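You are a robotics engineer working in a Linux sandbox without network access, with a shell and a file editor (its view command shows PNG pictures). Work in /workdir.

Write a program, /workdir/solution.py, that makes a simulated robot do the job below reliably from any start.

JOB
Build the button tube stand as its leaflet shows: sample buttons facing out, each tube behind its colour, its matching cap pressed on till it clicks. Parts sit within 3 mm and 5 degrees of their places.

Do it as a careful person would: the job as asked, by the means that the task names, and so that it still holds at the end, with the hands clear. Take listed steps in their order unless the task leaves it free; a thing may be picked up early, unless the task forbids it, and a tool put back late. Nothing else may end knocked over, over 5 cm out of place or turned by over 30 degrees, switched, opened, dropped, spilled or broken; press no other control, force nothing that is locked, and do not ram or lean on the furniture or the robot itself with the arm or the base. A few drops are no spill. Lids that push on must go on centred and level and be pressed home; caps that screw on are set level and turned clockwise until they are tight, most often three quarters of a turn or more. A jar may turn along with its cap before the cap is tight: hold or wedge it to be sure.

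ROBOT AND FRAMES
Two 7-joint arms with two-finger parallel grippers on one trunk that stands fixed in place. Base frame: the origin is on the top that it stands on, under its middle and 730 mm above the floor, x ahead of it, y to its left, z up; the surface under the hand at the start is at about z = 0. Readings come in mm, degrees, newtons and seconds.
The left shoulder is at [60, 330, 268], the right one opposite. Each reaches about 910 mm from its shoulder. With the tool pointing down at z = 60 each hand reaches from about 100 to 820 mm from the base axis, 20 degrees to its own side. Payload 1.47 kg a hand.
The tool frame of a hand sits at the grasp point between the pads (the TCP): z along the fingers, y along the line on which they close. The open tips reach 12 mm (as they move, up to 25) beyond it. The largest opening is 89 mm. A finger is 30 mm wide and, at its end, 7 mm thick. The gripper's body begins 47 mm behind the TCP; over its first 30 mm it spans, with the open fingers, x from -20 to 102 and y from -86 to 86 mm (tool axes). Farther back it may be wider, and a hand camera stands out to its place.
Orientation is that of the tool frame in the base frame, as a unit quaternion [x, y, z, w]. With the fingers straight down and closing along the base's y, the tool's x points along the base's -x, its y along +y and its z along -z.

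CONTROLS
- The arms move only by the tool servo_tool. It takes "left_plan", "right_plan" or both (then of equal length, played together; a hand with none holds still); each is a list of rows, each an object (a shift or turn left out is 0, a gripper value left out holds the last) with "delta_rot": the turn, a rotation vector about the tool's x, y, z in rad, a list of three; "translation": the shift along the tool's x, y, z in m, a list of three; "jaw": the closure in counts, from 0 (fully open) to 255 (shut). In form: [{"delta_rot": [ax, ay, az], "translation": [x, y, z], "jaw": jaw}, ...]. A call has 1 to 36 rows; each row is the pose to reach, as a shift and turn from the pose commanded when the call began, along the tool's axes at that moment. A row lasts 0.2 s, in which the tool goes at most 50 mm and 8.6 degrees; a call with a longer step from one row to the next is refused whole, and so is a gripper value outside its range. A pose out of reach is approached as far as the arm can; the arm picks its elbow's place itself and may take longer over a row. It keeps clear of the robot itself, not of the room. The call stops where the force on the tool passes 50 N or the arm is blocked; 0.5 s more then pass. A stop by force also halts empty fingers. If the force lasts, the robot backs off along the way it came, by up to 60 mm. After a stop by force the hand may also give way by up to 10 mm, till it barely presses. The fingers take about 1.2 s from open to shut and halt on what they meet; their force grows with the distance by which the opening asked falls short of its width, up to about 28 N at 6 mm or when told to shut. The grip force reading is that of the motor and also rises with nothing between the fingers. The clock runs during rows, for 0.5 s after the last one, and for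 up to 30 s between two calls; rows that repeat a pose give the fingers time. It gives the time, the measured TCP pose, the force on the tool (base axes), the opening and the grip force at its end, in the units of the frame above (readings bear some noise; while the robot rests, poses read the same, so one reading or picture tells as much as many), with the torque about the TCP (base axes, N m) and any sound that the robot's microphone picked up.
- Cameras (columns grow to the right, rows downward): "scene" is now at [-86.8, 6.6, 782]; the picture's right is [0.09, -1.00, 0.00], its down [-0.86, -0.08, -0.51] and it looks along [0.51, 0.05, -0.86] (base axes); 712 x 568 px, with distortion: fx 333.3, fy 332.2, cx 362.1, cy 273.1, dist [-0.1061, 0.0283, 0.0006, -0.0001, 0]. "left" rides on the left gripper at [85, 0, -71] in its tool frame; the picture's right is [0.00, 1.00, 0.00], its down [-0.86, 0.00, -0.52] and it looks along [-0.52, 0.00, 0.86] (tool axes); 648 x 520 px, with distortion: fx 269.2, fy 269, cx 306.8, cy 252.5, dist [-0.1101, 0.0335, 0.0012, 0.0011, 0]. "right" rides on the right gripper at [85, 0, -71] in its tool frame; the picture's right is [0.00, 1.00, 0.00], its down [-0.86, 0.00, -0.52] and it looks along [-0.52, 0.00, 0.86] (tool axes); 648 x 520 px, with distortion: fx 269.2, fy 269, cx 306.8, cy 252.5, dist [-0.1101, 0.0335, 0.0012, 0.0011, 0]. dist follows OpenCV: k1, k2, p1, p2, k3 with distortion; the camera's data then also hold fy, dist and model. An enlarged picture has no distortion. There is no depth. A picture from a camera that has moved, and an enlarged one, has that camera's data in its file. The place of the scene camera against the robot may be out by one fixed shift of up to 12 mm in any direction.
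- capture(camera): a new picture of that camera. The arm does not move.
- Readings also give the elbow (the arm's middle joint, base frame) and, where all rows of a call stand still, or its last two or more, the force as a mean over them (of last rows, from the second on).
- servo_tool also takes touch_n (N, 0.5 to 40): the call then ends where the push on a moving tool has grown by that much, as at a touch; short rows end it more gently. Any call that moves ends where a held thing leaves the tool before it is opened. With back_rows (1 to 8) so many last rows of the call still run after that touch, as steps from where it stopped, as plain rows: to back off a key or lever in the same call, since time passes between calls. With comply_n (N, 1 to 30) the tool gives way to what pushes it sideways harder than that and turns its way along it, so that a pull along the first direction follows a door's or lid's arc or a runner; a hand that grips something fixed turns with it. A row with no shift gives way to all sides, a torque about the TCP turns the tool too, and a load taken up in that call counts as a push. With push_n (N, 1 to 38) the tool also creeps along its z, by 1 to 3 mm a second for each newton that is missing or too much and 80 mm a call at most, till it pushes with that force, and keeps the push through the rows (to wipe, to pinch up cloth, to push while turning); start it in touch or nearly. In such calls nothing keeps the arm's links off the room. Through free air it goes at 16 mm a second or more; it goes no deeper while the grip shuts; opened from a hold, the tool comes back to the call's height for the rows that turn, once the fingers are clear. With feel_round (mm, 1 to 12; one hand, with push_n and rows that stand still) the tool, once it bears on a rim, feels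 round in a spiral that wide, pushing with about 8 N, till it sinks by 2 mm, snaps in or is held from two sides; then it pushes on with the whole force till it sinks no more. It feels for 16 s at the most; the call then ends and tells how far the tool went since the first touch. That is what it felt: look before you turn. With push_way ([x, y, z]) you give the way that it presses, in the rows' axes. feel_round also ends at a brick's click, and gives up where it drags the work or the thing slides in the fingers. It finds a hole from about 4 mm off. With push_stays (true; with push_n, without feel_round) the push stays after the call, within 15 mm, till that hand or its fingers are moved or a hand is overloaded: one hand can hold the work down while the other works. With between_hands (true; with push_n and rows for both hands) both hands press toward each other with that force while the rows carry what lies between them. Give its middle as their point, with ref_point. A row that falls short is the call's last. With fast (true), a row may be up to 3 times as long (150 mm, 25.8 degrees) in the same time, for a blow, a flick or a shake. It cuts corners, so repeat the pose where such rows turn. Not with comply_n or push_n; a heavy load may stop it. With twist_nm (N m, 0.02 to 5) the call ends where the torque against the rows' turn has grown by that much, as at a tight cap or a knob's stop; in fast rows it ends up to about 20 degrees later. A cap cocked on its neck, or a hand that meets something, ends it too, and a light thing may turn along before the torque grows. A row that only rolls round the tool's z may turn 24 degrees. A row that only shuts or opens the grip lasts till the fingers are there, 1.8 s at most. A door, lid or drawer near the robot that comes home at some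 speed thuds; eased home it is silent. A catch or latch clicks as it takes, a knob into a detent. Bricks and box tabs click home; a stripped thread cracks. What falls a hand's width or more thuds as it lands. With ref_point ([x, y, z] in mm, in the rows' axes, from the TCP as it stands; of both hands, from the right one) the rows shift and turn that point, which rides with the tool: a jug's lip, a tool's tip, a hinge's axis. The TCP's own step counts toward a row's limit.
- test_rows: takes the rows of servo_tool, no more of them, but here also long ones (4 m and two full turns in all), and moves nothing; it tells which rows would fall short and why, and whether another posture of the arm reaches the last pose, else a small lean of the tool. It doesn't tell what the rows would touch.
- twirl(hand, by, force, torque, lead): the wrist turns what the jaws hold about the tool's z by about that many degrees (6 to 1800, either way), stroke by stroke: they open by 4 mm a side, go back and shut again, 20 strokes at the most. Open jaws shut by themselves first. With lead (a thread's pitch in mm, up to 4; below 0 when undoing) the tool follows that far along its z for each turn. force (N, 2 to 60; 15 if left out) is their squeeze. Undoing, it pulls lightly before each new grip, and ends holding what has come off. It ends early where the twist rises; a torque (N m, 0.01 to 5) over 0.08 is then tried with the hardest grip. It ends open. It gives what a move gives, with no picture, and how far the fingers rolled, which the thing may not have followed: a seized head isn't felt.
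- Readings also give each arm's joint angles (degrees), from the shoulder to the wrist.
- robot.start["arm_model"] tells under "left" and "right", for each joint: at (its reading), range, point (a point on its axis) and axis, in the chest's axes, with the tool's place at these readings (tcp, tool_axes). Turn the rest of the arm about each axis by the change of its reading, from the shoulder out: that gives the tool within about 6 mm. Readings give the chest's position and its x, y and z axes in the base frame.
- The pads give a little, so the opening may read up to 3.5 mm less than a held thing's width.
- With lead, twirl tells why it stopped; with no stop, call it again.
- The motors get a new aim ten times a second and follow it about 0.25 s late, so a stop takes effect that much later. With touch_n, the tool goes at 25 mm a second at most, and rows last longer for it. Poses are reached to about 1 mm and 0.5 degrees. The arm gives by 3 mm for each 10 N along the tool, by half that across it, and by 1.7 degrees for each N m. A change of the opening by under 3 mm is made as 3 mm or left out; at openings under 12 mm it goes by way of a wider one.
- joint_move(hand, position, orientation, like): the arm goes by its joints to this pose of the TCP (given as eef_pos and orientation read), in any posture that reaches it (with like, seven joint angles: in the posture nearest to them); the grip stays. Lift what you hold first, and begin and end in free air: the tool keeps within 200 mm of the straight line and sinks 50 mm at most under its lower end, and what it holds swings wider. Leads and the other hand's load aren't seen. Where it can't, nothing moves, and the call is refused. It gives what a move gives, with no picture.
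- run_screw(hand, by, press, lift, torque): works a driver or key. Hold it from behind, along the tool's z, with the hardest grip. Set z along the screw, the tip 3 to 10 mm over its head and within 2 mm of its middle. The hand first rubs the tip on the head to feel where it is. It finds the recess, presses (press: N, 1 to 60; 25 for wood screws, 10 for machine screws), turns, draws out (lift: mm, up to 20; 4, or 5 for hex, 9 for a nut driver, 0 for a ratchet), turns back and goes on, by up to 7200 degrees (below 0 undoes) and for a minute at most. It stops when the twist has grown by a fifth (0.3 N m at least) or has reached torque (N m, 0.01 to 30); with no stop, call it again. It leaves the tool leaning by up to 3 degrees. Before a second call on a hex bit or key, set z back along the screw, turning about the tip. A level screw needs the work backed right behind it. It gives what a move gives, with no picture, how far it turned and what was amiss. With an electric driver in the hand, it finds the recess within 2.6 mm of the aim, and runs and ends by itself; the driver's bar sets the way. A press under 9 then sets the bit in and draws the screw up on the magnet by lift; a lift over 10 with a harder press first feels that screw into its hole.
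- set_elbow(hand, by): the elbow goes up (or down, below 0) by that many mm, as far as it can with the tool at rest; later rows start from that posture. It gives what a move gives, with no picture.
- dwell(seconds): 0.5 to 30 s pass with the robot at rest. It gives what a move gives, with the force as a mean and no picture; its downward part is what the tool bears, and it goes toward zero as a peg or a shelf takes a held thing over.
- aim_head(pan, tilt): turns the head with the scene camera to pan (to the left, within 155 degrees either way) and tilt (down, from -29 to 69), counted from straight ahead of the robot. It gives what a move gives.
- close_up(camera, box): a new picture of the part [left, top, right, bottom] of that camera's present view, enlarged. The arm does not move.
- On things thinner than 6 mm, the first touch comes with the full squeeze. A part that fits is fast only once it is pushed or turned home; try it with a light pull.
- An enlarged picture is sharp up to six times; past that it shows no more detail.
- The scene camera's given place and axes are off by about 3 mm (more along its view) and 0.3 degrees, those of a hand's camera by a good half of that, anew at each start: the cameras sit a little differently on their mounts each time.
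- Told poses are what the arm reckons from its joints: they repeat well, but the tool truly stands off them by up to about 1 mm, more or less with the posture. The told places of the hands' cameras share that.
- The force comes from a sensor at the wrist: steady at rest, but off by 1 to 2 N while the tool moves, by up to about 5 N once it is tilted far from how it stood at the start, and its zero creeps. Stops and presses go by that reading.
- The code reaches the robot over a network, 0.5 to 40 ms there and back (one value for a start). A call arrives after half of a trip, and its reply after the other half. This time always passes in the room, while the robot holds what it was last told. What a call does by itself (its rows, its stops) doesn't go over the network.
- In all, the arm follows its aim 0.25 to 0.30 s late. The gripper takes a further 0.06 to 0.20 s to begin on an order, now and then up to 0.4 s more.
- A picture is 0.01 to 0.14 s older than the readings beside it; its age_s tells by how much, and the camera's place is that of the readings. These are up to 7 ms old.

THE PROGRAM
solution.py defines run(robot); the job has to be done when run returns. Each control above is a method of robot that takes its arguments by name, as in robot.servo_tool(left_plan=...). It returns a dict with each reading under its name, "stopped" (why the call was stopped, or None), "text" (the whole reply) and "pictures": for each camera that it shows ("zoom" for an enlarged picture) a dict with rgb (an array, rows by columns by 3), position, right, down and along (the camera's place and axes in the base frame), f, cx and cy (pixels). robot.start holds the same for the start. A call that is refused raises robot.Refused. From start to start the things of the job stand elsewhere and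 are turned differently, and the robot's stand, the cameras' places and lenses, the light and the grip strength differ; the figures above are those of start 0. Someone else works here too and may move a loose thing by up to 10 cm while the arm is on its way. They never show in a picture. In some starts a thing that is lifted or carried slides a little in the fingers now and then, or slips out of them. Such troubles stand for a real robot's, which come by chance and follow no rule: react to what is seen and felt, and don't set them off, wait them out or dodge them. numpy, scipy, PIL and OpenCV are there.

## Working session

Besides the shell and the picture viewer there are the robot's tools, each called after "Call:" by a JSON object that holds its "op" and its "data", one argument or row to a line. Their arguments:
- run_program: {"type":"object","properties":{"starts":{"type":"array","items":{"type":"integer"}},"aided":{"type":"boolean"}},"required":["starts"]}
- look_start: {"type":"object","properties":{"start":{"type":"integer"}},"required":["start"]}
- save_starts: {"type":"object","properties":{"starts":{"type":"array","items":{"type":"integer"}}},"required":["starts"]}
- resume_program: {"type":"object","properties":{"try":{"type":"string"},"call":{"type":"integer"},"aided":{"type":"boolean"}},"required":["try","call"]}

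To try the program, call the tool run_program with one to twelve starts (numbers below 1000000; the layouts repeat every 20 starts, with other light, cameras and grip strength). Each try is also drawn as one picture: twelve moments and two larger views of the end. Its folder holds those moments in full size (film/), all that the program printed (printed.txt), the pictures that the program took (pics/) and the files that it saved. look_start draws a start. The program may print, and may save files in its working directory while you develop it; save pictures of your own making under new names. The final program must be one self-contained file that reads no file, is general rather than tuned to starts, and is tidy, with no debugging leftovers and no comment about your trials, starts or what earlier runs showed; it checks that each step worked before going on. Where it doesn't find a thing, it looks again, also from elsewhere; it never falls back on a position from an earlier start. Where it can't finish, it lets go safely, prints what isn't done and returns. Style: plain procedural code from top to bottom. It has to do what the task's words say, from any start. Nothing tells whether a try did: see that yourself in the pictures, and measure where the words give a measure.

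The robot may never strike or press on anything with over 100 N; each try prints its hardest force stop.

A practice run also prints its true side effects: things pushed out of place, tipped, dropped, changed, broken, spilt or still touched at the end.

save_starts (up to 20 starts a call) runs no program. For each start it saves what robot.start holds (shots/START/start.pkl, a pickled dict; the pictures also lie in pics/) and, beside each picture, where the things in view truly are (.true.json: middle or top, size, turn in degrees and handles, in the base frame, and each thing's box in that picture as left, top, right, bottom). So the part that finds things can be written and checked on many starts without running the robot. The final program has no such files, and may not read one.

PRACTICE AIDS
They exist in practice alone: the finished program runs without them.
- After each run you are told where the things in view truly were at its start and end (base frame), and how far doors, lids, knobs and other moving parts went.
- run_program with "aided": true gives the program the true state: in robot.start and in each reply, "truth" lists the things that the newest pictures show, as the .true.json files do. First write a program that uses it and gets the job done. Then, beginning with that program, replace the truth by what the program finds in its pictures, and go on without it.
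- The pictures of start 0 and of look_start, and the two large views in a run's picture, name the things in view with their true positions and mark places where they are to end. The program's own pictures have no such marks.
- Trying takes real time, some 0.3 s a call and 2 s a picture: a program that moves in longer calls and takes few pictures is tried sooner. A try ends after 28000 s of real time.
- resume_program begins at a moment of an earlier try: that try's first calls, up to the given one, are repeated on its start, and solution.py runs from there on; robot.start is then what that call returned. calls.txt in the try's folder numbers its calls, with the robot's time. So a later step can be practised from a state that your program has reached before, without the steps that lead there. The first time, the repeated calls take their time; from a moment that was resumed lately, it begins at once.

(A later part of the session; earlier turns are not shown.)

```bash
cd /workdir && cat src/p0_head.py src/p1_geom.py src/p2_view.py
```

```text
"""Builds the button tube stand as its leaflet shows.

Every part is found by matching a solid model of it to the camera pictures, taken
with a grip that is clear of its neighbours, measured again in the hand beside its
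place, set in by touch and checked. Lengths are in mm, angles in degrees; a pose is
a 4 x 4 matrix in the base frame.
"""
from functools import lru_cache
from itertools import product
from types import SimpleNamespace

import cv2
import numpy as np
from scipy.ndimage import gaussian_filter1d
from scipy.optimize import linear_sum_assignment
from scipy.spatial.transform import Rotation

# The kit. A part's x points to the back of the stand, its y to the left, its z up.
COLOURS = ("blue", "purple", "pink", "orange", "black", "white", "teal")  # in the leaflet's order
HUES = {"blue": 218, "purple": 266, "pink": 326, "orange": 32, "teal": 165, "white": 65, "brown": 20}
COMMON = ("brown", "orange", "white", "black", "teal")  # colours that the room round the mat may have too
MAT = 9.0  # height of the mat
ROW = np.arange(-120.0, 121.0, 40.0)  # y of the wells, the holes and the sample buttons
ROUND, LONG = ("tube", "cap"), ("base", "plate", "strip")
SIZES = {"base": (100, 344, 24), "end": (52, 12, 71), "plate": (52, 344, 10),
         "strip": (6, 280, 44), "tube": (28, 28, 90), "cap": (33, 33, 20)}
RESTS = {"end": ((60, 32, 12), [0]), "plate": ((70, 10, 12), [-100, 100]),  # the blocks that hold a part at first:
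         "strip": ((28, 30, 12), [-100, 100])}  # their size and their y

# How a part may rest, first as it is laid out: the axis and the angle of its turn, the height of its middle.
STANCES = {"base": [("x", 0, 21)], "end": [("x", 0, 44.5), ("x", 90, 15), ("y", 90, 35)],
           "plate": [("x", 0, 26), ("x", 0, 14), ("y", 90, 35)], "strip": [("x", 0, 31), ("y", 90, 13), ("y", 90, 25)],
           "tube": [("x", 0, 54), ("x", 90, 23)], "cap": [("x", 0, 19), ("x", 180, 20), ("x", 90, 25.5)]}
ON_BASE = ("x", 90, 39)  # the stance of an end piece that lies on the base
FOUND = {"base": 0.4, "end": 0.4, "plate": 0.4, "strip": 0.35, "tube": 0.3, "cap": 0.35}  # least merit in a search
SEEN = {"base": 0.5, "end": 0.6, "plate": 0.5, "strip": 0.5, "tube": 0.42, "cap": 0.5}  # least support from close by
HOME = {"end": 2.5, "plate": 2.5, "strip": 2.5, "tube": 3, "cap": 4.3}  # felt this near its seat, a part is down

# How each part is handled: the grasp point on it, the headings of the hand over it, its width and
# the opening round it, how deep it goes into its seat, and from where the hand looks at that seat.
HANDLING = {
    "end": SimpleNamespace(point=(0, 0, 31), headings=(0, 180), width=12, opening=40, depth=13, aside=(-42, 0)),
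    "plate": SimpleNamespace(point=(0, 0, 13), headings=(90, 270), width=52, opening=68, depth=19, aside=(70, 0)),
    "strip": SimpleNamespace(point=(-2.15, 0, 25), headings=(90, 270), width=10.3, opening=30, depth=14,
                             aside=(-22, 0)),
    "tube": SimpleNamespace(point=(0, 0, 46), headings=range(0, 360, 15), width=28, opening=42, depth=64,
                            aside=(0, 42)),
    "cap": SimpleNamespace(point=(0, 0, 16.5), headings=range(0, 360, 15), width=33, opening=44, depth=12,
                           aside=(0, 42)),
}

# The robot.
SIDE = {"left": 1, "right": -1}
OTHER = {"left": "right", "right": "left"}
WRIST = (0, 0, -246.7)  # in the tool frame
CAMERA_PLACE = np.array([85.0, 0.0, -71.0])  # in the tool frame
CAMERA_AXES = np.array([[0, 1, 0], [-0.8559, 0, -0.5171], [-0.5171, 0, 0.8559]])
WORK_AREA = np.array([[0, -720], [600, 720]])  # two corners
ACROSS = (390, 130, -130, -390)  # where the hands look from to see the whole kit, to the left of its middle
TRAVEL = 155.0  # an empty hand this high passes over the whole kit
FREE_AIR = (345, 0, 260)  # a place high over the table, in reach of both hands
HOVER = 35.0  # the last look at a part is from this far behind its grip


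# ---------------------------------------------------------------- geometry

def spin(axis, degrees):
    return Rotation.from_rotvec(np.multiply.outer(degrees, np.eye(3)["xyz".index(axis)]), degrees=True).as_matrix()


def pose_at(position=(0, 0, 0), rotation=np.eye(3)):
    pose = np.eye(4)
    pose[:3, :3], pose[:3, 3] = rotation, position
    return pose


def shifted(pose, shift):
    return pose_at(pose[:3, 3] + shift, pose[:3, :3])


def at_height(pose, height):
    return shifted(pose, (0, 0, height - pose[2, 3]))


def gap(first, second):
    """The distance and the angle between two poses."""
    turn = Rotation.from_matrix(first[:3, :3].T @ second[:3, :3])
    return np.linalg.norm(first[:3, 3] - second[:3, 3]), np.degrees(turn.magnitude())


def level_axes(poses):
    """Upright axes whose y lies under the pose's y."""
    return spin("z", np.degrees(np.arctan2(-poses[..., 0, 1], poses[..., 1, 1])))


def carry_points(pose, points):
    return np.asarray(points, float) @ pose[:3, :3].T + pose[:3, 3]


def unit(vectors):
    return vectors / (np.linalg.norm(vectors, axis=-1, keepdims=True) + 1e-9)


def lean(pose, up=1):
    """The angle by which a pose's z is off the vertical (up=-1: off straight down)."""
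    return np.degrees(np.arccos(np.clip(up * pose[2, 2], -1, 1)))


def oblong(x, y, at=(0, 0)):
    return np.array([[1, 1], [-1, 1], [-1, -1], [1, -1]]) * [x / 2, y / 2] + at


def circle(diameter, corners, at=(0, 0)):
    angles = np.arange(corners) * 2 * np.pi / corners
    return np.c_[np.cos(angles), np.sin(angles)] * diameter / 2 + at


def spread_over(length, step):
    count = max(1, round(length / step))
    return (np.arange(count) + 0.5) * length / count


def prism(outline, low, high, step, frame=np.eye(4), hole=False):
    """A convex solid as its faces (normal, offset) and points on its edges.

    An edge point holds its place, its direction, the normals of its two faces and
    the way out of the solid. A hole has only its upper rim, with one face.
    """
    corners = np.c_[outline, np.zeros(len(outline))]
    runs = np.roll(corners, -1, 0) - corners
    up = np.array([0.0, 0.0, 1.0])
    sides = np.cross(unit(runs), up)
    edges = []
    for corner, run, side, before in zip(corners, runs, sides, np.roll(sides, 1, 0)):
        way = unit(run)
        for along in spread_over(np.linalg.norm(run), step):
            point = corner + along * way
            if hole:
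                edges.append([point + high * up, way, up, 0 * up, -side])
            else:
                edges.append([point + high * up, way, up, side, side + up])
                edges.append([point + low * up, way, -up, side, side - up])
        if not hole:
            edges += [[corner + (low + z) * up, up, before, side, before + side]
                      for z in spread_over(high - low, step)]
    edges = np.array(edges) @ frame[:3, :3].T
    edges[:, 0] += frame[:3, 3]
    normals = np.vstack([sides, up, -up]) @ frame[:3, :3].T
    offsets = np.r_[(sides * corners).sum(1), high, -low] + normals @ frame[:3, 3]
    return edges, None if hole else (normals, offsets)


def joined(pieces):
    return SimpleNamespace(edges=np.vstack([edges for edges, _ in pieces]),
                           solids=[solid for _, solid in pieces if solid])


@lru_cache(None)
def model(kind, fine=True):
    """The solid model of a part about its middle; the coarse one serves for searching."""
    x, y, z = SIZES[kind]
    step = (8 if kind in LONG else 2.5) * (1 if fine else 3)
    corners = 24 if fine else 8 if kind in LONG else 12
    beneath = pose_at(rotation=spin("y", 180))

    def solid(outline, low, high, frame=np.eye(4)):
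        return prism(outline, low, high, step, frame)

    def rim(outline, height, frame=np.eye(4)):
        return prism(outline, 0, height, step, frame, hole=True)

    if kind == "base":
        holes = [circle(29.6, corners, (12, at)) for at in ROW] + [oblong(6.7, 280.9, (-34, 0))]
        holes += [oblong(40.6, 12.6, (12, at)) for at in (-153, 153)]
        return joined([solid(oblong(x, y), -12, 12)] + [rim(hole, 12) for hole in holes])
    if kind == "plate":
        holes = [circle(29.6, corners, (0, at)) for at in ROW]
        holes += [oblong(24.6, 12.6, (0, at)) for at in (-153, 153)]
        rims = [rim(hole, 5, face) for hole in holes for face in (np.eye(4), beneath)]
        return joined([solid(oblong(x, y), -5, 5)] + rims)
    if kind == "end":
        return joined([solid(oblong(x, y), -23, 17), solid(oblong(40, y), -35.5, -23),
                       solid(oblong(24, y), 17, 33.5)])
    if kind == "strip":
        front = pose_at((0, 0, 5), spin("y", -90))
        buttons = [circle(20, corners, (0, at)) for at in ROW]
        return joined([solid(oblong(x, y), -22, 22)]
                      + [solid(button, 3, 7, front) if fine else rim(button, 5, front) for button in buttons])
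    if kind == "tube":
        glass = solid(circle(28, corners), -44, 45)[0], None
        details = [glass, rim(circle(15.6, corners), 43.2), rim(circle(18.2, corners), 44.2)]
        return joined([solid(circle(22.6, corners), -41, 44)] + details * fine)
    details = [solid(circle(21.4, corners), 7, 11), rim(circle(31, corners), 7), rim(circle(29, corners), 9.4, beneath)]
    return joined([solid(circle(33, corners), -9.4, 5.5)] + details * fine)


@lru_cache(None)
def outside(size, is_round=False):
    """Points all over a block or an upright cylinder."""
    x, y, z = (np.linspace(-length / 2, length / 2, int(length / 12) + 2) for length in size)
    ground = circle(size[0], 16) if is_round else list(product(x, y))
    return np.array([(*place, height) for place in ground for height in z])


def body(kind):
    return outside(SIZES[kind], kind in ROUND)


def tip_reach(opening):
    return np.interp(opening, [0, 26, 47, 68, 89], [24, 24, 22.8, 18.8, 11.7])


def hand_blocks(opening):
    """Blocks (x, y and z ranges in the tool frame) that hold the hand's side at +y."""
    pad, tip = opening / 2, tip_reach(opening)
    return [((-15, 15), (pad, pad + 7), (tip - 18, tip)),
            ((-15, 15), (pad, pad + 14), (tip - 41, tip - 7)),
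            ((-18, 18), (pad, pad + 17), (tip - 53, tip - 39)),
            ((-18, 18), (pad / 2, pad + 36), (-47, tip - 53)),
            ((-22, 22), (0, 86), (-77, -46)),
            ((0, 104), (0, 25), (-77, -46)),
            ((-45, 45), (0, 86), (-260, -77))]


def block_model(blocks, step):
    return joined([prism(oblong(np.ptp(x), np.ptp(y), (np.mean(x), side * np.mean(y))), *z, step)
                   for x, y, z in blocks for side in (1, -1)])


def moved_solids(shape, pose, grow=0.0):
    return [(normals @ pose[:3, :3].T, offsets + grow + normals @ pose[:3, :3].T @ pose[:3, 3])
            for normals, offsets in shape.solids]


def hidden(eye, points, solids):
    """Which points lie in or behind one of the solids, as seen from the eye."""
    result = np.zeros(len(points), bool)
    for normals, offsets in solids:
        speed = (points - eye) @ normals.T
        when = (offsets - normals @ eye) / np.where(speed == 0, 1e-9, speed)
        enter = np.where(speed < 0, when, 0).max(1)
        result |= enter < np.where(speed < 0, 1, np.minimum(when, 1)).min(1)
    return result


# ---------------------------------------------------------------- pictures

def view_of(picture, tool=None, mount=CAMERA_PLACE, opening=0):
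    """A picture with its camera; a hand's camera is placed from the tool's position."""
    u, _, v = np.linalg.svd(np.array([picture[key] for key in ("right", "down", "along")], float))
    view = SimpleNamespace(
        axes=u @ v, eye=np.array(picture["position"], float), tool=None, hand=[], looks={},
        focal=np.array([picture["f"], picture.get("fy", picture["f"])]),
        centre=np.array([picture["cx"], picture["cy"]]), lens=np.array(picture.get("dist", [0.0] * 5), float),
        rgb=cv2.GaussianBlur(np.asarray(picture["rgb"], np.float32), (0, 0), 0.8))
    rows, columns = view.rgb.shape[:2]
    grid = np.dstack(np.meshgrid(np.arange(1.5, columns, 4), np.arange(1.5, rows, 4)))
    view.rays = rays(view, grid.reshape(-1, 2))
    view.grid = grid.shape[:2]
    if tool is not None:
        view.tool = pose_at(tool[:3, 3], view.axes.T @ CAMERA_AXES)
        view.eye = carry_points(view.tool, mount)
        blocks = hand_blocks(opening)[:4] + [((-22, 38), (0, 86), (-77, -46))]
        view.hand = moved_solids(block_model(blocks, 50), view.tool, 1.0)
    view.open = ~covered(view, view.hand)
    view.grey, view.on_mat = mat_colour(view)
    return view


def mat_colour(view):
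    """The grey of the mat as it is lit round each pixel, and how much mat lies round it."""
    small = cv2.resize(view.rgb, view.grid[::-1], interpolation=cv2.INTER_AREA) + 1
    places = on_level(view, view.rays, MAT)[:, :2]
    mat = ((places > WORK_AREA[0]) & (places < WORK_AREA[1])).all(1).reshape(view.grid)
    mat &= cv2.resize(view.open.astype(np.uint8), view.grid[::-1]) > 0
    pale = mat & (np.ptp(small, axis=2) < 0.2 * small.max(2)) & (small.max(2) > 45)
    grey = np.median(small[pale], axis=0) if pale.sum() > 100 else np.full(3, 130.0)
    ratio = small / grey
    mat &= (np.ptp(ratio, axis=2) < 0.08 * ratio.max(2)) & (np.abs(np.log(ratio.mean(2))) < 0.35)
    sums = cv2.GaussianBlur(np.dstack([small * mat[..., None], mat]).astype(np.float32), (0, 0), 9)
    sums = cv2.resize(sums, view.rgb.shape[1::-1])
    return (sums[..., :3] + 0.02 * grey) / (sums[..., 3:] + 0.02), sums[..., 3]


def on_level(view, sights, heights):
    """Where lines of sight come down to those heights."""
    return view.eye + sights * ((heights - view.eye[2]) / np.minimum(sights[:, 2], -0.01))[:, None]


def project(view, points):
    seen = (points - view.eye) @ view.axes.T
    flat = seen[..., :2] / np.maximum(seen[..., 2:], 1)
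    if view.lens.any():
        k1, k2, p1, p2, k3 = view.lens
        square = np.minimum((flat * flat).sum(-1, keepdims=True), 9)
        sideways = 2 * (flat @ [p2, p1])[..., None]
        flat = flat * (1 + square * (k1 + square * (k2 + square * k3)) + sideways) + square * [p2, p1]
    return flat * view.focal + view.centre


def rays(view, pixels):
    lens = np.array([[view.focal[0], 0, view.centre[0]], [0, view.focal[1], view.centre[1]], [0, 0, 1]])
    flat = cv2.undistortPointsIter(pixels[:, None].astype(float), lens, view.lens, None, None, (1, 12, 0))[:, 0]
    return unit(np.c_[flat, np.ones(len(flat))] @ view.axes)


def covered(view, solids):
    """The pixels that show one of the solids."""
    mask = hidden(view.eye, view.eye + 2000 * view.rays, solids).reshape(view.grid)
    return cv2.resize(mask.astype(np.float32), view.rgb.shape[1::-1]) > 0.3


def pixels_of(view, points):
    """Row and column of each point, and whether the picture shows that place."""
    column, row = np.moveaxis(np.rint(project(view, points)), -1, 0)
    rows, columns = view.open.shape
    at = np.clip(row, 0, rows - 1).astype(int), np.clip(column, 0, columns - 1).astype(int)
    return at, (row == at[0]) & (column == at[1]) & view.open[at]


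def ramp(value, zero, one):
    return np.clip((value - zero) / (one - zero), 0, 1)


def likeness(view, colour):
    """How much each pixel looks like that colour (0 to 1), judged against the grey mat."""
    if colour not in view.looks:
        hue, strength, light = cv2.split(cv2.cvtColor((view.rgb / view.grey).astype(np.float32), cv2.COLOR_RGB2HSV))
        off = np.abs((hue - HUES.get(colour, 0) + 180) % 360 - 180)
        if colour == "white":
            ivory = ramp(off, 55, 35) * ramp(strength, 0.025, 0.06) * ramp(light, 0.55, 0.8)
            like = np.maximum(0.8 * ivory, ramp(light, 1.1, 1.4)) * ramp(strength, 0.22, 0.14)
        elif colour == "black":
            like = ramp(light, 0.9, 0.55) * ramp(strength * light, 0.2, 0.12)
        elif colour == "brown":
            like = ramp(off, 22, 12) * ramp(strength, 0.15, 0.28) * ramp(light, 1.7, 1.2)
        elif colour == "orange":
            like = ramp(off, 16, 8) * ramp(strength, 0.3, 0.58) * ramp(light, 0.45, 0.8)
        else:
            like = ramp(off, 30, 18) * ramp(strength, 0.1, 0.28) * ramp(light, 0.15, 0.3)
        view.looks[colour] = like
    return view.looks[colour]


# ---------------------------------------------------------------- matching models to pictures

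def outline_score(shape, poses, view, like, reach):
    """For each pose: is the part's colour just inside its outline, and another just outside? (like < 0: unknown)"""
    point, way, first, second, out = np.moveaxis(shape.edges, 1, 0)
    eyes = np.einsum("nji,nj->ni", poses[:, :3, :3], view.eye - poses[:, :3, 3])
    pose, edge = np.nonzero((eyes @ first.T > (first * point).sum(1)) != (eyes @ second.T > (second * point).sum(1)))
    across = unit(np.cross(way[edge], point[edge] - eyes[pose]))
    across *= reach * np.sign(np.einsum("ni,ni->n", across, out[edge]))[:, None]
    turns = poses[pose, :3, :3]
    places = np.einsum("nij,nj->ni", turns, point[edge]) + poses[pose, :3, 3]
    across = np.einsum("nij,nj->ni", turns, across)
    (inner, inner_seen), (outer, outer_seen) = pixels_of(view, places - across), pixels_of(view, places + across)
    inside, outside = view.rgb[inner], view.rgb[outer]
    contrast = ramp(np.abs(inside - outside).sum(1) / (inside + outside + 10).sum(1), 0.02, 0.14)
    seen = inner_seen & outer_seen & (like[inner] >= 0)
    merit = like[inner] * (0.2 + 0.8 * contrast) * (1 - 0.3 * np.maximum(like[outer], 0))
    return np.array([np.bincount(pose, merit * seen, len(poses)), np.bincount(pose, 0.4 + 0.6 * seen, len(poses))])


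def jostled(poses, slack, dice, axes=None):
    """The poses, shifted along and turned about some of the axes (else their level ones) by about slack."""
    axes = level_axes(poses) if axes is None else axes
    noise = dice.normal(size=(len(poses), 6)) * slack * (dice.random((len(poses), 6)) < 0.6)
    shifts, turns = (axes @ noise[:, :3, None])[..., 0], (axes @ noise[:, 3:, None])[..., 0]
    result = poses.copy()
    result[:, :3, 3] += shifts
    result[:, :3, :3] = Rotation.from_rotvec(turns, degrees=True).as_matrix() @ poses[:, :3, :3]
    return result


def scores_of(kind, poses, views, likes, reach=1.5):
    total, count = np.hstack([sum(outline_score(model(kind, False), batch, *both, reach) for both in zip(views, likes))
                              for batch in np.split(poses, range(500, len(poses), 500))])
    return total / count


def best_match(kind, guesses, views, likes, slack, axes=None):
    """Breeds the guessed poses toward the one that fits the pictures best: (pose, score)."""
    dice = np.random.default_rng(0)
    poses = guesses
    for reach, scale in ((4, 1), (4, 1), (3, 1), (3, 0.7), (3, 0.5), (2.5, 0.3), (2, 0.2), (1.5, 0.1), (1.5, 0)):
        scores = scores_of(kind, poses, views, likes, reach)
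        poses = poses[np.argsort(-scores)[:max(8, int(50 * scale))]]
        young = jostled(np.repeat(poses, 400 // len(poses), 0), np.multiply(slack, scale), dice, axes)
        poses = np.concatenate([poses, young])
    return poses[0], scores.max()


def edge_offsets(shape, pose, view, others, reach):
    """Visible edge points, the way across each, how far off the picture's edge lies, its clearness and blur."""
    point, way, first, second, _ = np.moveaxis(shape.edges @ pose[:3, :3].T, 1, 0)
    point = point + pose[:3, 3]
    sight = unit(view.eye - point)
    faces = [(normal * sight).sum(1) > 0 for normal in (first, second)]
    keep = np.where((first * second).sum(1) > 0.8, faces[0] != faces[1], faces[0] | faces[1])
    keep &= ~hidden(view.eye, point, moved_solids(shape, pose, -0.2) + others)
    point, across = point[keep], unit(np.cross(way, sight))[keep]
    pixel = np.linalg.norm(point - view.eye, axis=1) / view.focal[0]
    steps = np.linspace(-1, 1, 31)
    span = np.maximum(reach, 3 * pixel)
    track = project(view, point[:, None] + (span[:, None] * steps)[..., None] * across[:, None]).astype(np.float32)
    keep = ((track > 1) & (track < np.subtract(view.rgb.shape[1::-1], 2))).all((1, 2))
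    if not keep.any():
        return point[keep], across[keep], span[keep], span[keep], span[keep]
    point, across, pixel, span, track = point[keep], across[keep], pixel[keep], span[keep], track[keep]
    colours = cv2.remap(view.rgb, track, None, cv2.INTER_CUBIC)
    slope = np.linalg.norm(gaussian_filter1d(colours, 1.2, axis=1, order=1, mode="nearest"), axis=2)
    slope *= (15 * pixel / span / (colours.mean((1, 2)) + 15))[:, None]
    peaks = (slope[:, 1:-1] > slope[:, :-2]) & (slope[:, 1:-1] >= slope[:, 2:])
    merit = peaks * np.sqrt(slope[:, 1:-1]) * np.exp(-1.5 * steps[1:-1] ** 2)
    best, index = merit.argmax(1) + 1, np.arange(len(point))
    before, top, after = (slope[index, best + k] for k in (-1, 0, 1))
    offset = span * (steps[best] + np.clip((before - after) / np.minimum(before - 2 * top + after, -1e-9), -1, 1) / 30)
    return point, across, offset, peaks.any(1) * ramp(top, 0.015, 0.08), 0.3 + pixel


def edges_in(shape, pose, views, others, reach):
    found = [edge_offsets(shape, pose, view, others + view.hand, reach) for view in views]
    return [np.concatenate(column) for column in zip(*found)]


def support(shape, pose, views, others, normal=(0, 0, 0)):
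    """The share of a model's edges that the pictures bear out; with a normal, of those that place it in that plane."""
    _, across, offset, clear, blur = edges_in(shape, pose, views, others, 1.5)
    weight = 1.1 - (across @ normal) ** 2
    return (weight * clear * np.exp(-(offset / blur / 0.7) ** 2)).sum() / (weight.sum() + 3)


def fit(shape, pose, views, others, slack, axes=np.eye(3), prior=None, reaches=(2.5, 1.8, 1.2, 0.8, 0.8)):
    """Moves a model onto the edges in the pictures, held to the prior by slack."""
    prior = pose if prior is None else prior
    both = np.kron(np.eye(2), axes)
    pull = both @ np.diag((np.maximum(slack, 1e-3) * np.repeat([1, np.pi / 180], 3)) ** -2.0) @ both.T
    for reach in reaches:
        point, across, offset, clear, blur = edges_in(shape, pose, views, others, reach)
        slopes = np.c_[across, np.cross(point - pose[:3, 3], across)]
        back = np.r_[prior[:3, 3] - pose[:3, 3], Rotation.from_matrix(prior[:3, :3] @ pose[:3, :3].T).as_rotvec()]
        change = np.zeros(6)
        for tolerance in (reach, reach / 2, reach / 4, reach / 4):
            trust = slopes.T * clear / blur ** 2 / (1 + ((offset - slopes @ change) / tolerance) ** 2) / 4
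            change = np.linalg.solve(trust @ slopes + pull, trust @ offset + pull @ back)
        pose = pose_at(pose[:3, 3] + change[:3], Rotation.from_rotvec(change[3:]).as_matrix() @ pose[:3, :3])
    return pose
```

```bash
cd /workdir && cat src/p3_find.py src/p4_move.py
```

```text
# ---------------------------------------------------------------- finding parts in pictures

def solids_of(parts, but=None, grow=0.0):
    return [solid for part in parts if part is not but and part.pose is not None
            for solid in moved_solids(model(part.kind, False), part.pose, grow)]


def evidence(part, parts, view):
    """The part's colour in a picture: doubtful off the mat and on large parts, unknown on parts of that colour."""
    alike = [other for other in parts if other.colour == part.colour]
    large = [other for other in parts if other.kind in LONG]
    like = likeness(view, part.colour) * view.open * (1 - 0.4 * covered(view, solids_of(large, part, 1)))
    if part.colour in COMMON:
        like = like * (0.4 + 0.6 * ramp(view.on_mat, 0.05, 0.2))
    return np.where(covered(view, solids_of(alike, part, 3)), -1, like)


def guesses_in(view, like, rotation, heights, dice):
    """Poses on the patches of colour in a picture, turned along the patches' borders."""
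    patches = cv2.morphologyEx((like > 0.3).astype(np.uint8), cv2.MORPH_OPEN, np.ones((2, 2)))
    if not patches.any():
        return np.zeros((0, 4, 4))
    places = on_level(view, rays(view, dice.choice(np.argwhere(patches)[:, ::-1], len(heights))), heights)
    borders = np.vstack(cv2.findContours(patches, cv2.RETR_LIST, cv2.CHAIN_APPROX_NONE)[0])[:, 0]
    first = dice.integers(len(borders), size=len(heights))
    second = (first + dice.integers(10, 80, len(heights))) % len(borders)
    chords = on_level(view, rays(view, borders[second]), heights) - on_level(view, rays(view, borders[first]), heights)
    poses = np.tile(np.eye(4), (len(heights), 1, 1))
    poses[:, :3, :3] = spin("z", np.degrees(np.arctan2(chords[:, 0], -chords[:, 1]))) @ rotation
    poses[:, :3, 3] = places
    return poses[((places[:, :2] > WORK_AREA[0]) & (places[:, :2] < WORK_AREA[1])).all(1)]


def flat_slack(part, pose, shift, turn):
    """Slack for a part that only slides and turns on what it rests on."""
    return np.array([shift, shift, 0, 0, 0, 0 if part.kind in ROUND and abs(pose[2, 2]) > 0.95 else turn])


def best_fit(part, parts, views, starts, slack):
    """Fits the part from each start: the pose best borne out (in doubt, near the first start) and its support."""
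    shape, others = model(part.kind), solids_of(parts, part)
    poses = [fit(shape, start, views, others, slack) for start in starts]
    return max(((pose, support(shape, pose, views, others)) for pose in poses),
               key=lambda entry: entry[1] - 0.015 * gap(entry[0], starts[0])[0])


def match_in(part, views, likes, areas, stance, loose):
    """The best match of a part in one stance on these areas of the pictures; if loose, also higher and tilted."""
    axis, angle, height = stance
    dice = np.random.default_rng(0)
    count = 3000 if part.stray or part.colour in COMMON else 600
    heights = height + loose * (86 * dice.random(count) ** 2 - 6)
    guesses = np.concatenate([guesses_in(*both, spin(axis, angle), heights, dice) for both in zip(views, areas)])
    tilts = np.array([0, 0, 0, 4, 20, 0] if part.kind in LONG else [0, 0, 0, 20, 20, 0]) * loose
    slack = np.add([4, 35, 4 * loose, 0, 0, 1.5] if part.kind in LONG else [4, 4, 4 * loose, 0, 0, 15], tilts / 2)
    return best_match(part.kind, jostled(guesses, tilts, dice), views, likes, slack)[0] if len(guesses) else None


def judged(job, part, views, likes, match, loose, odds):
    """Fits a match to the edges in the pictures: the pose and its merit."""
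    if match is None:
        return None, 0
    start = right_way_round(part, match, views) if part.kind == "strip" else match
    pose, share = best_fit(part, job.parts, views, [start], np.full(6, 3) if loose else flat_slack(part, match, 3, 2))
    if pose[0, 3] > WORK_AREA[1, 0] or carry_points(pose, body(part.kind))[:, 2].min() < -3:
        return None, 0
    if part.kind == "strip":
        odds *= 1 + 0.07 * samples_on(pose, views)[1].sum()
    return pose, odds * np.sqrt(share * scores_of(part.kind, np.array([pose, start]), views, likes).max())


def search(job, part, views, seeds=()):
    """The pose that fits the pictures best, and its merit; a stray part may also lie, lean or rest on other things."""
    likes = [evidence(part, job.parts, view) for view in views]
    found = []
    for stance, loose in product(STANCES[part.kind][:None if part.stray else 1], {False, part.stray}):
        match = match_in(part, views, likes, likes, stance, loose)
        found.append(judged(job, part, views, likes, match, loose, 0.95 if loose else 1))
    with_base = [evidence(part, job.parts[1:], view) for view in views] if part.stray else likes
    if part.stray and part.kind == "end":
        areas = [like * (other < 0) for like, other in zip(with_base, likes)]
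        found.append(judged(job, part, views, with_base, match_in(part, views, with_base, areas, ON_BASE, False), True, 1))
    found += [judged(job, part, views, with_base, seed, True, 1.2) for seed in seeds]
    return max(found, key=lambda entry: entry[1])


def track(part, parts, views, shift=2.0):
    """The pose of a part near where it is thought to be, or None if it is not seen there."""
    likes = [likeness(view, part.colour) for view in views]
    turn = 0.4 if part.kind in LONG else 3
    match, score = best_match(part.kind, part.pose[None], views, likes, flat_slack(part, part.pose, shift, turn))
    starts = [part.pose, match]
    if part.kind not in LONG:
        starts += [shifted(part.pose, (x, y, 0)) for x, y in circle(5, 4)]
    pose, share = best_fit(part, parts, views, starts, flat_slack(part, match, 3, 2) + 0.5 * part.stray)
    return pose if score > 0.08 and share > SEEN[part.kind] else None


def samples_on(pose, views):
    """The colour of each sample button of a strip at that pose, and how well each matches."""
    spots = carry_points(pose, [[(-6, at + y, 5 + z) for y, z in circle(12, 8)] for at in ROW])
    table = np.zeros((len(ROW), len(COLOURS)))
    weight = 0.1
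    for view in views:
        at, seen = pixels_of(view, spots)
        facing = ramp(unit(pose[:3, 3] - view.eye) @ pose[:3, 0], 0, 0.4)
        table += facing * np.transpose([(likeness(view, colour)[at] * seen).mean(1) for colour in COLOURS])
        weight += facing * seen.mean()
    places, colours = linear_sum_assignment(-table)
    return [COLOURS[index] for index in colours], table[places, colours] / max(weight, 1)


def right_way_round(strip, pose, views):
    """Turns and slides a pose of the strip so that it has the sample buttons where they are seen.

    A strip that shows no buttons lies on them, and a fall doesn't swap its ends.
    """
    def merit(candidate):
        as_before = strip.pose is not None and candidate[:3, 1] @ strip.pose[:3, 1] > 0
        return (samples_on(candidate, views)[1].sum() + 2 * (candidate[2, 0] > 0.5) + as_before
                + 3 * min(candidate[2, 2], 0) - gap(candidate, pose)[0] / 100)

    turns = [np.eye(3)] + [spin(axis, 180) for axis in "xyz"]
    return max((pose @ pose_at((0, along, 0), turn) for turn in turns for along in range(-20, 21, 2)), key=merit)


def camera_mount(picture, tool, opening):
    """The place of a hand's camera in the tool frame, from the finger tips in its picture."""
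    view = view_of(picture, tool, CAMERA_PLACE, opening)
    view.hand = []
    tips = block_model(hand_blocks(opening)[:1], 1.5)
    point, _, first, second, _ = np.moveaxis(tips.edges, 1, 0)
    facing = [(normal * (CAMERA_PLACE - point)).sum(1) > 0 for normal in (first, second)]
    tips.edges = tips.edges[(facing[0] != facing[1]) & (point[:, 2] > -4)]
    axes = view.tool[:3, :3]
    seen = fit(tips, view.tool, [view], [], [3, 3, 3, 0, 0, 0], axes, reaches=(5, 4, 3, 2, 1.2, 0.8))
    return CAMERA_PLACE - (seen - view.tool)[:3, 3] @ axes + (0.7, 0, -1.3)  # the tips' edges are rounded off


# ---------------------------------------------------------------- moving the hands

def command(job, control, **arguments):
    reply = getattr(job.robot, control)(**arguments)
    if "left_eef_pos" in reply:
        job.now = reply
        job.heard += str(reply.get("heard", ""))
    return reply


def tool_of(job, hand):
    return pose_at(job.now[hand + "_eef_pos"], Rotation.from_quat(job.now[hand + "_orientation"]).as_matrix())


def width_of(job, hand):
    return job.now[hand + "_gripper_width"]


def jaw_counts(opening):
    return round(np.interp(opening, [0, 26, 46.7, 68.1, 88.8], [255, 180, 120, 60, 0]))


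def downward(heading):
    """Fingers down; the camera is on the right at heading 90, ahead at 180 and on the left at 270."""
    return spin("z", heading) @ np.diag([-1.0, 1.0, -1.0])


def heading_of(tool):
    return np.degrees(np.arctan2(-tool[0, 1], tool[1, 1])) % 360


def play(job, hand, rows, goal, **options):
    """Plays rows that end at the goal and keeps track of the commanded pose.

    A small miss is mostly the arm's scatter; a large one means that the commanded pose is elsewhere.
    """
    command(job, "servo_tool", **{hand + "_plan": rows}, **options)
    miss = np.linalg.inv(goal) @ tool_of(job, hand)
    shift, turn = miss[:3, 3], Rotation.from_matrix(miss[:3, :3]).as_rotvec(degrees=True)
    shift = shift * (0.25 + 0.75 * ramp(np.linalg.norm(shift), 0.8, 1.6))
    turn = turn * (0.25 + 0.75 * ramp(np.linalg.norm(turn), 0.4, 0.8))
    job.aims[hand] = goal @ pose_at(shift, Rotation.from_rotvec(turn, degrees=True).as_matrix())


def way_between(start, goal, step, turn_step):
    """Poses in even steps from the start to the goal."""
    way = np.linalg.inv(start) @ goal
    shift, turn = way[:3, 3], Rotation.from_matrix(way[:3, :3]).as_rotvec(degrees=True)
    count = min(36, int(max(np.linalg.norm(shift) / step, np.linalg.norm(turn) / turn_step)) + 1)
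    return [start @ pose_at(shift * share, Rotation.from_rotvec(turn * share, degrees=True).as_matrix())
            for share in np.arange(1, count + 1) / count]


def rows_to(start, poses):
    return [{"translation": list(way[:3, 3] / 1000), "delta_rot": list(Rotation.from_matrix(way[:3, :3]).as_rotvec())}
            for way in np.linalg.inv(start) @ poses]


def move(job, hand, goal, step=40, opening=None, **options):
    """Moves in a straight line; True if the hand got there."""
    rows = rows_to(job.aims[hand], way_between(job.aims[hand], goal, step, 8))
    if opening is not None:
        rows += [{**rows[-1]}] * max(0, int(abs(opening - width_of(job, hand)) / 14) - len(rows))
        rows[0]["jaw"] = jaw_counts(opening)
    play(job, hand, rows, goal, **options)
    return gap(goal, tool_of(job, hand))[0] < (3 if job.now["stopped"] else 8)


def settle(job, hand, goal, **options):
    """Moves as exactly as the arm can; True if the hand got there."""
    for _ in range(3):
        if not move(job, hand, goal, **options):
            return False
        distance, angle = gap(goal, tool_of(job, hand))
        if distance < 1 and angle < 0.5:
            break
    return True


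def move_between_hands(job, start, goal):
    """Both hands press on a part and take it from one pose to the other; True if they still press on it."""
    poses = way_between(start, goal, 12, 3) @ np.linalg.inv(start)
    poses = np.concatenate([[np.eye(4)] * 4, poses])
    plans = {hand + "_plan": rows_to(tool_of(job, hand), poses @ tool_of(job, hand)) for hand in SIDE}
    command(job, "servo_tool", between_hands=True, push_n=10, **plans)
    job.aims = {hand: tool_of(job, hand) for hand in SIDE}
    return not job.now["stopped"] and np.linalg.norm(job.now["left_wrist_force"]) > 5


def set_jaws(job, hand, opening):
    command(job, "servo_tool", **{hand + "_plan": [{"jaw": jaw_counts(opening)}]})


def easy_posture(hand, tool):
    """Joint angles near those that reach the pose with the elbow up."""
    side = SIDE[hand]
    x, y, z = carry_points(tool, WRIST) - (60, side * 330, 268.2)
    swivel, out = -side * np.degrees(np.arctan2(y, x)), np.hypot(x, y) - 76
    upper, lower, span = np.hypot(52.5, 293), np.hypot(77.5, 342.5), np.hypot(out, z)
    lift = np.arctan2(out, z) - np.arccos(np.clip((upper ** 2 + span ** 2 - lower ** 2) / (2 * upper * span), -1, 1))
    bend = np.arccos(np.clip((span ** 2 - upper ** 2 - lower ** 2) / (2 * upper * lower), -1, 1))
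    shoulder, forearm = np.degrees([lift - np.arctan2(52.5, 293), lift + bend + np.arctan2(77.5, 342.5)])
    roll = (swivel + side * heading_of(tool)) % 360 - 180
    return [float(angle) for angle in (swivel, shoulder, 0, forearm - shoulder, 0, 180 - forearm, roll)]


def swing(job, hand, goal, whole=True):
    """Goes by the joints through free air, in two halves if need be, into an easy posture; True if it got there."""
    job.parked.discard(hand)
    try:
        command(job, "joint_move", hand=hand, position=list(goal[:3, 3]), like=easy_posture(hand, goal),
                orientation=list(Rotation.from_matrix(goal[:3, :3]).as_quat()))
    except job.robot.Refused:
        way = way_between(job.aims[hand], goal, 10, 2)
        return whole and swing(job, hand, way[len(way) // 2], False) and swing(job, hand, goal, False)
    job.aims[hand] = tool_of(job, hand) if job.now["stopped"] else goal
    return not job.now["stopped"]


def rise(job, hand, height):
    if job.aims[hand][2, 3] < height - 5:
        move(job, hand, at_height(job.aims[hand], height), 25)


def park(job, hand):
    if hand not in job.parked:
        rise(job, hand, TRAVEL + 50)
        swing(job, hand, pose_at((300, SIDE[hand] * 450, 330), downward(180 - SIDE[hand] * 90)))
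        job.parked.add(hand)


def travel(job, hand, goal, opening=None):
    """Takes an empty hand over the kit and down to the goal; True if it got there."""
    park(job, OTHER[hand])
    far = hand in job.parked or gap(job.aims[hand], goal)[1] > 100
    height = TRAVEL + 50 * far
    rise(job, hand, height)
    if far and not swing(job, hand, at_height(goal, max(goal[2, 3], height))):
        return False
    arrived = move(job, hand, at_height(goal, max(goal[2, 3], TRAVEL)), opening=opening)
    return arrived and (goal[2, 3] >= TRAVEL or move(job, hand, goal, touch_n=6))


def strain(hand, pose):
    """How far a place lies beyond the ring that a hand reaches with ease, or too near the other hand."""
    span = np.hypot(pose[0, 3] - 60, pose[1, 3] - SIDE[hand] * 330)
    return max(215 - span, span - 640, 3 * (-SIDE[hand] * pose[1, 3] - 270))


def hand_for(*poses):
    return min(SIDE, key=lambda hand: max(strain(hand, pose) for pose in poses))
```

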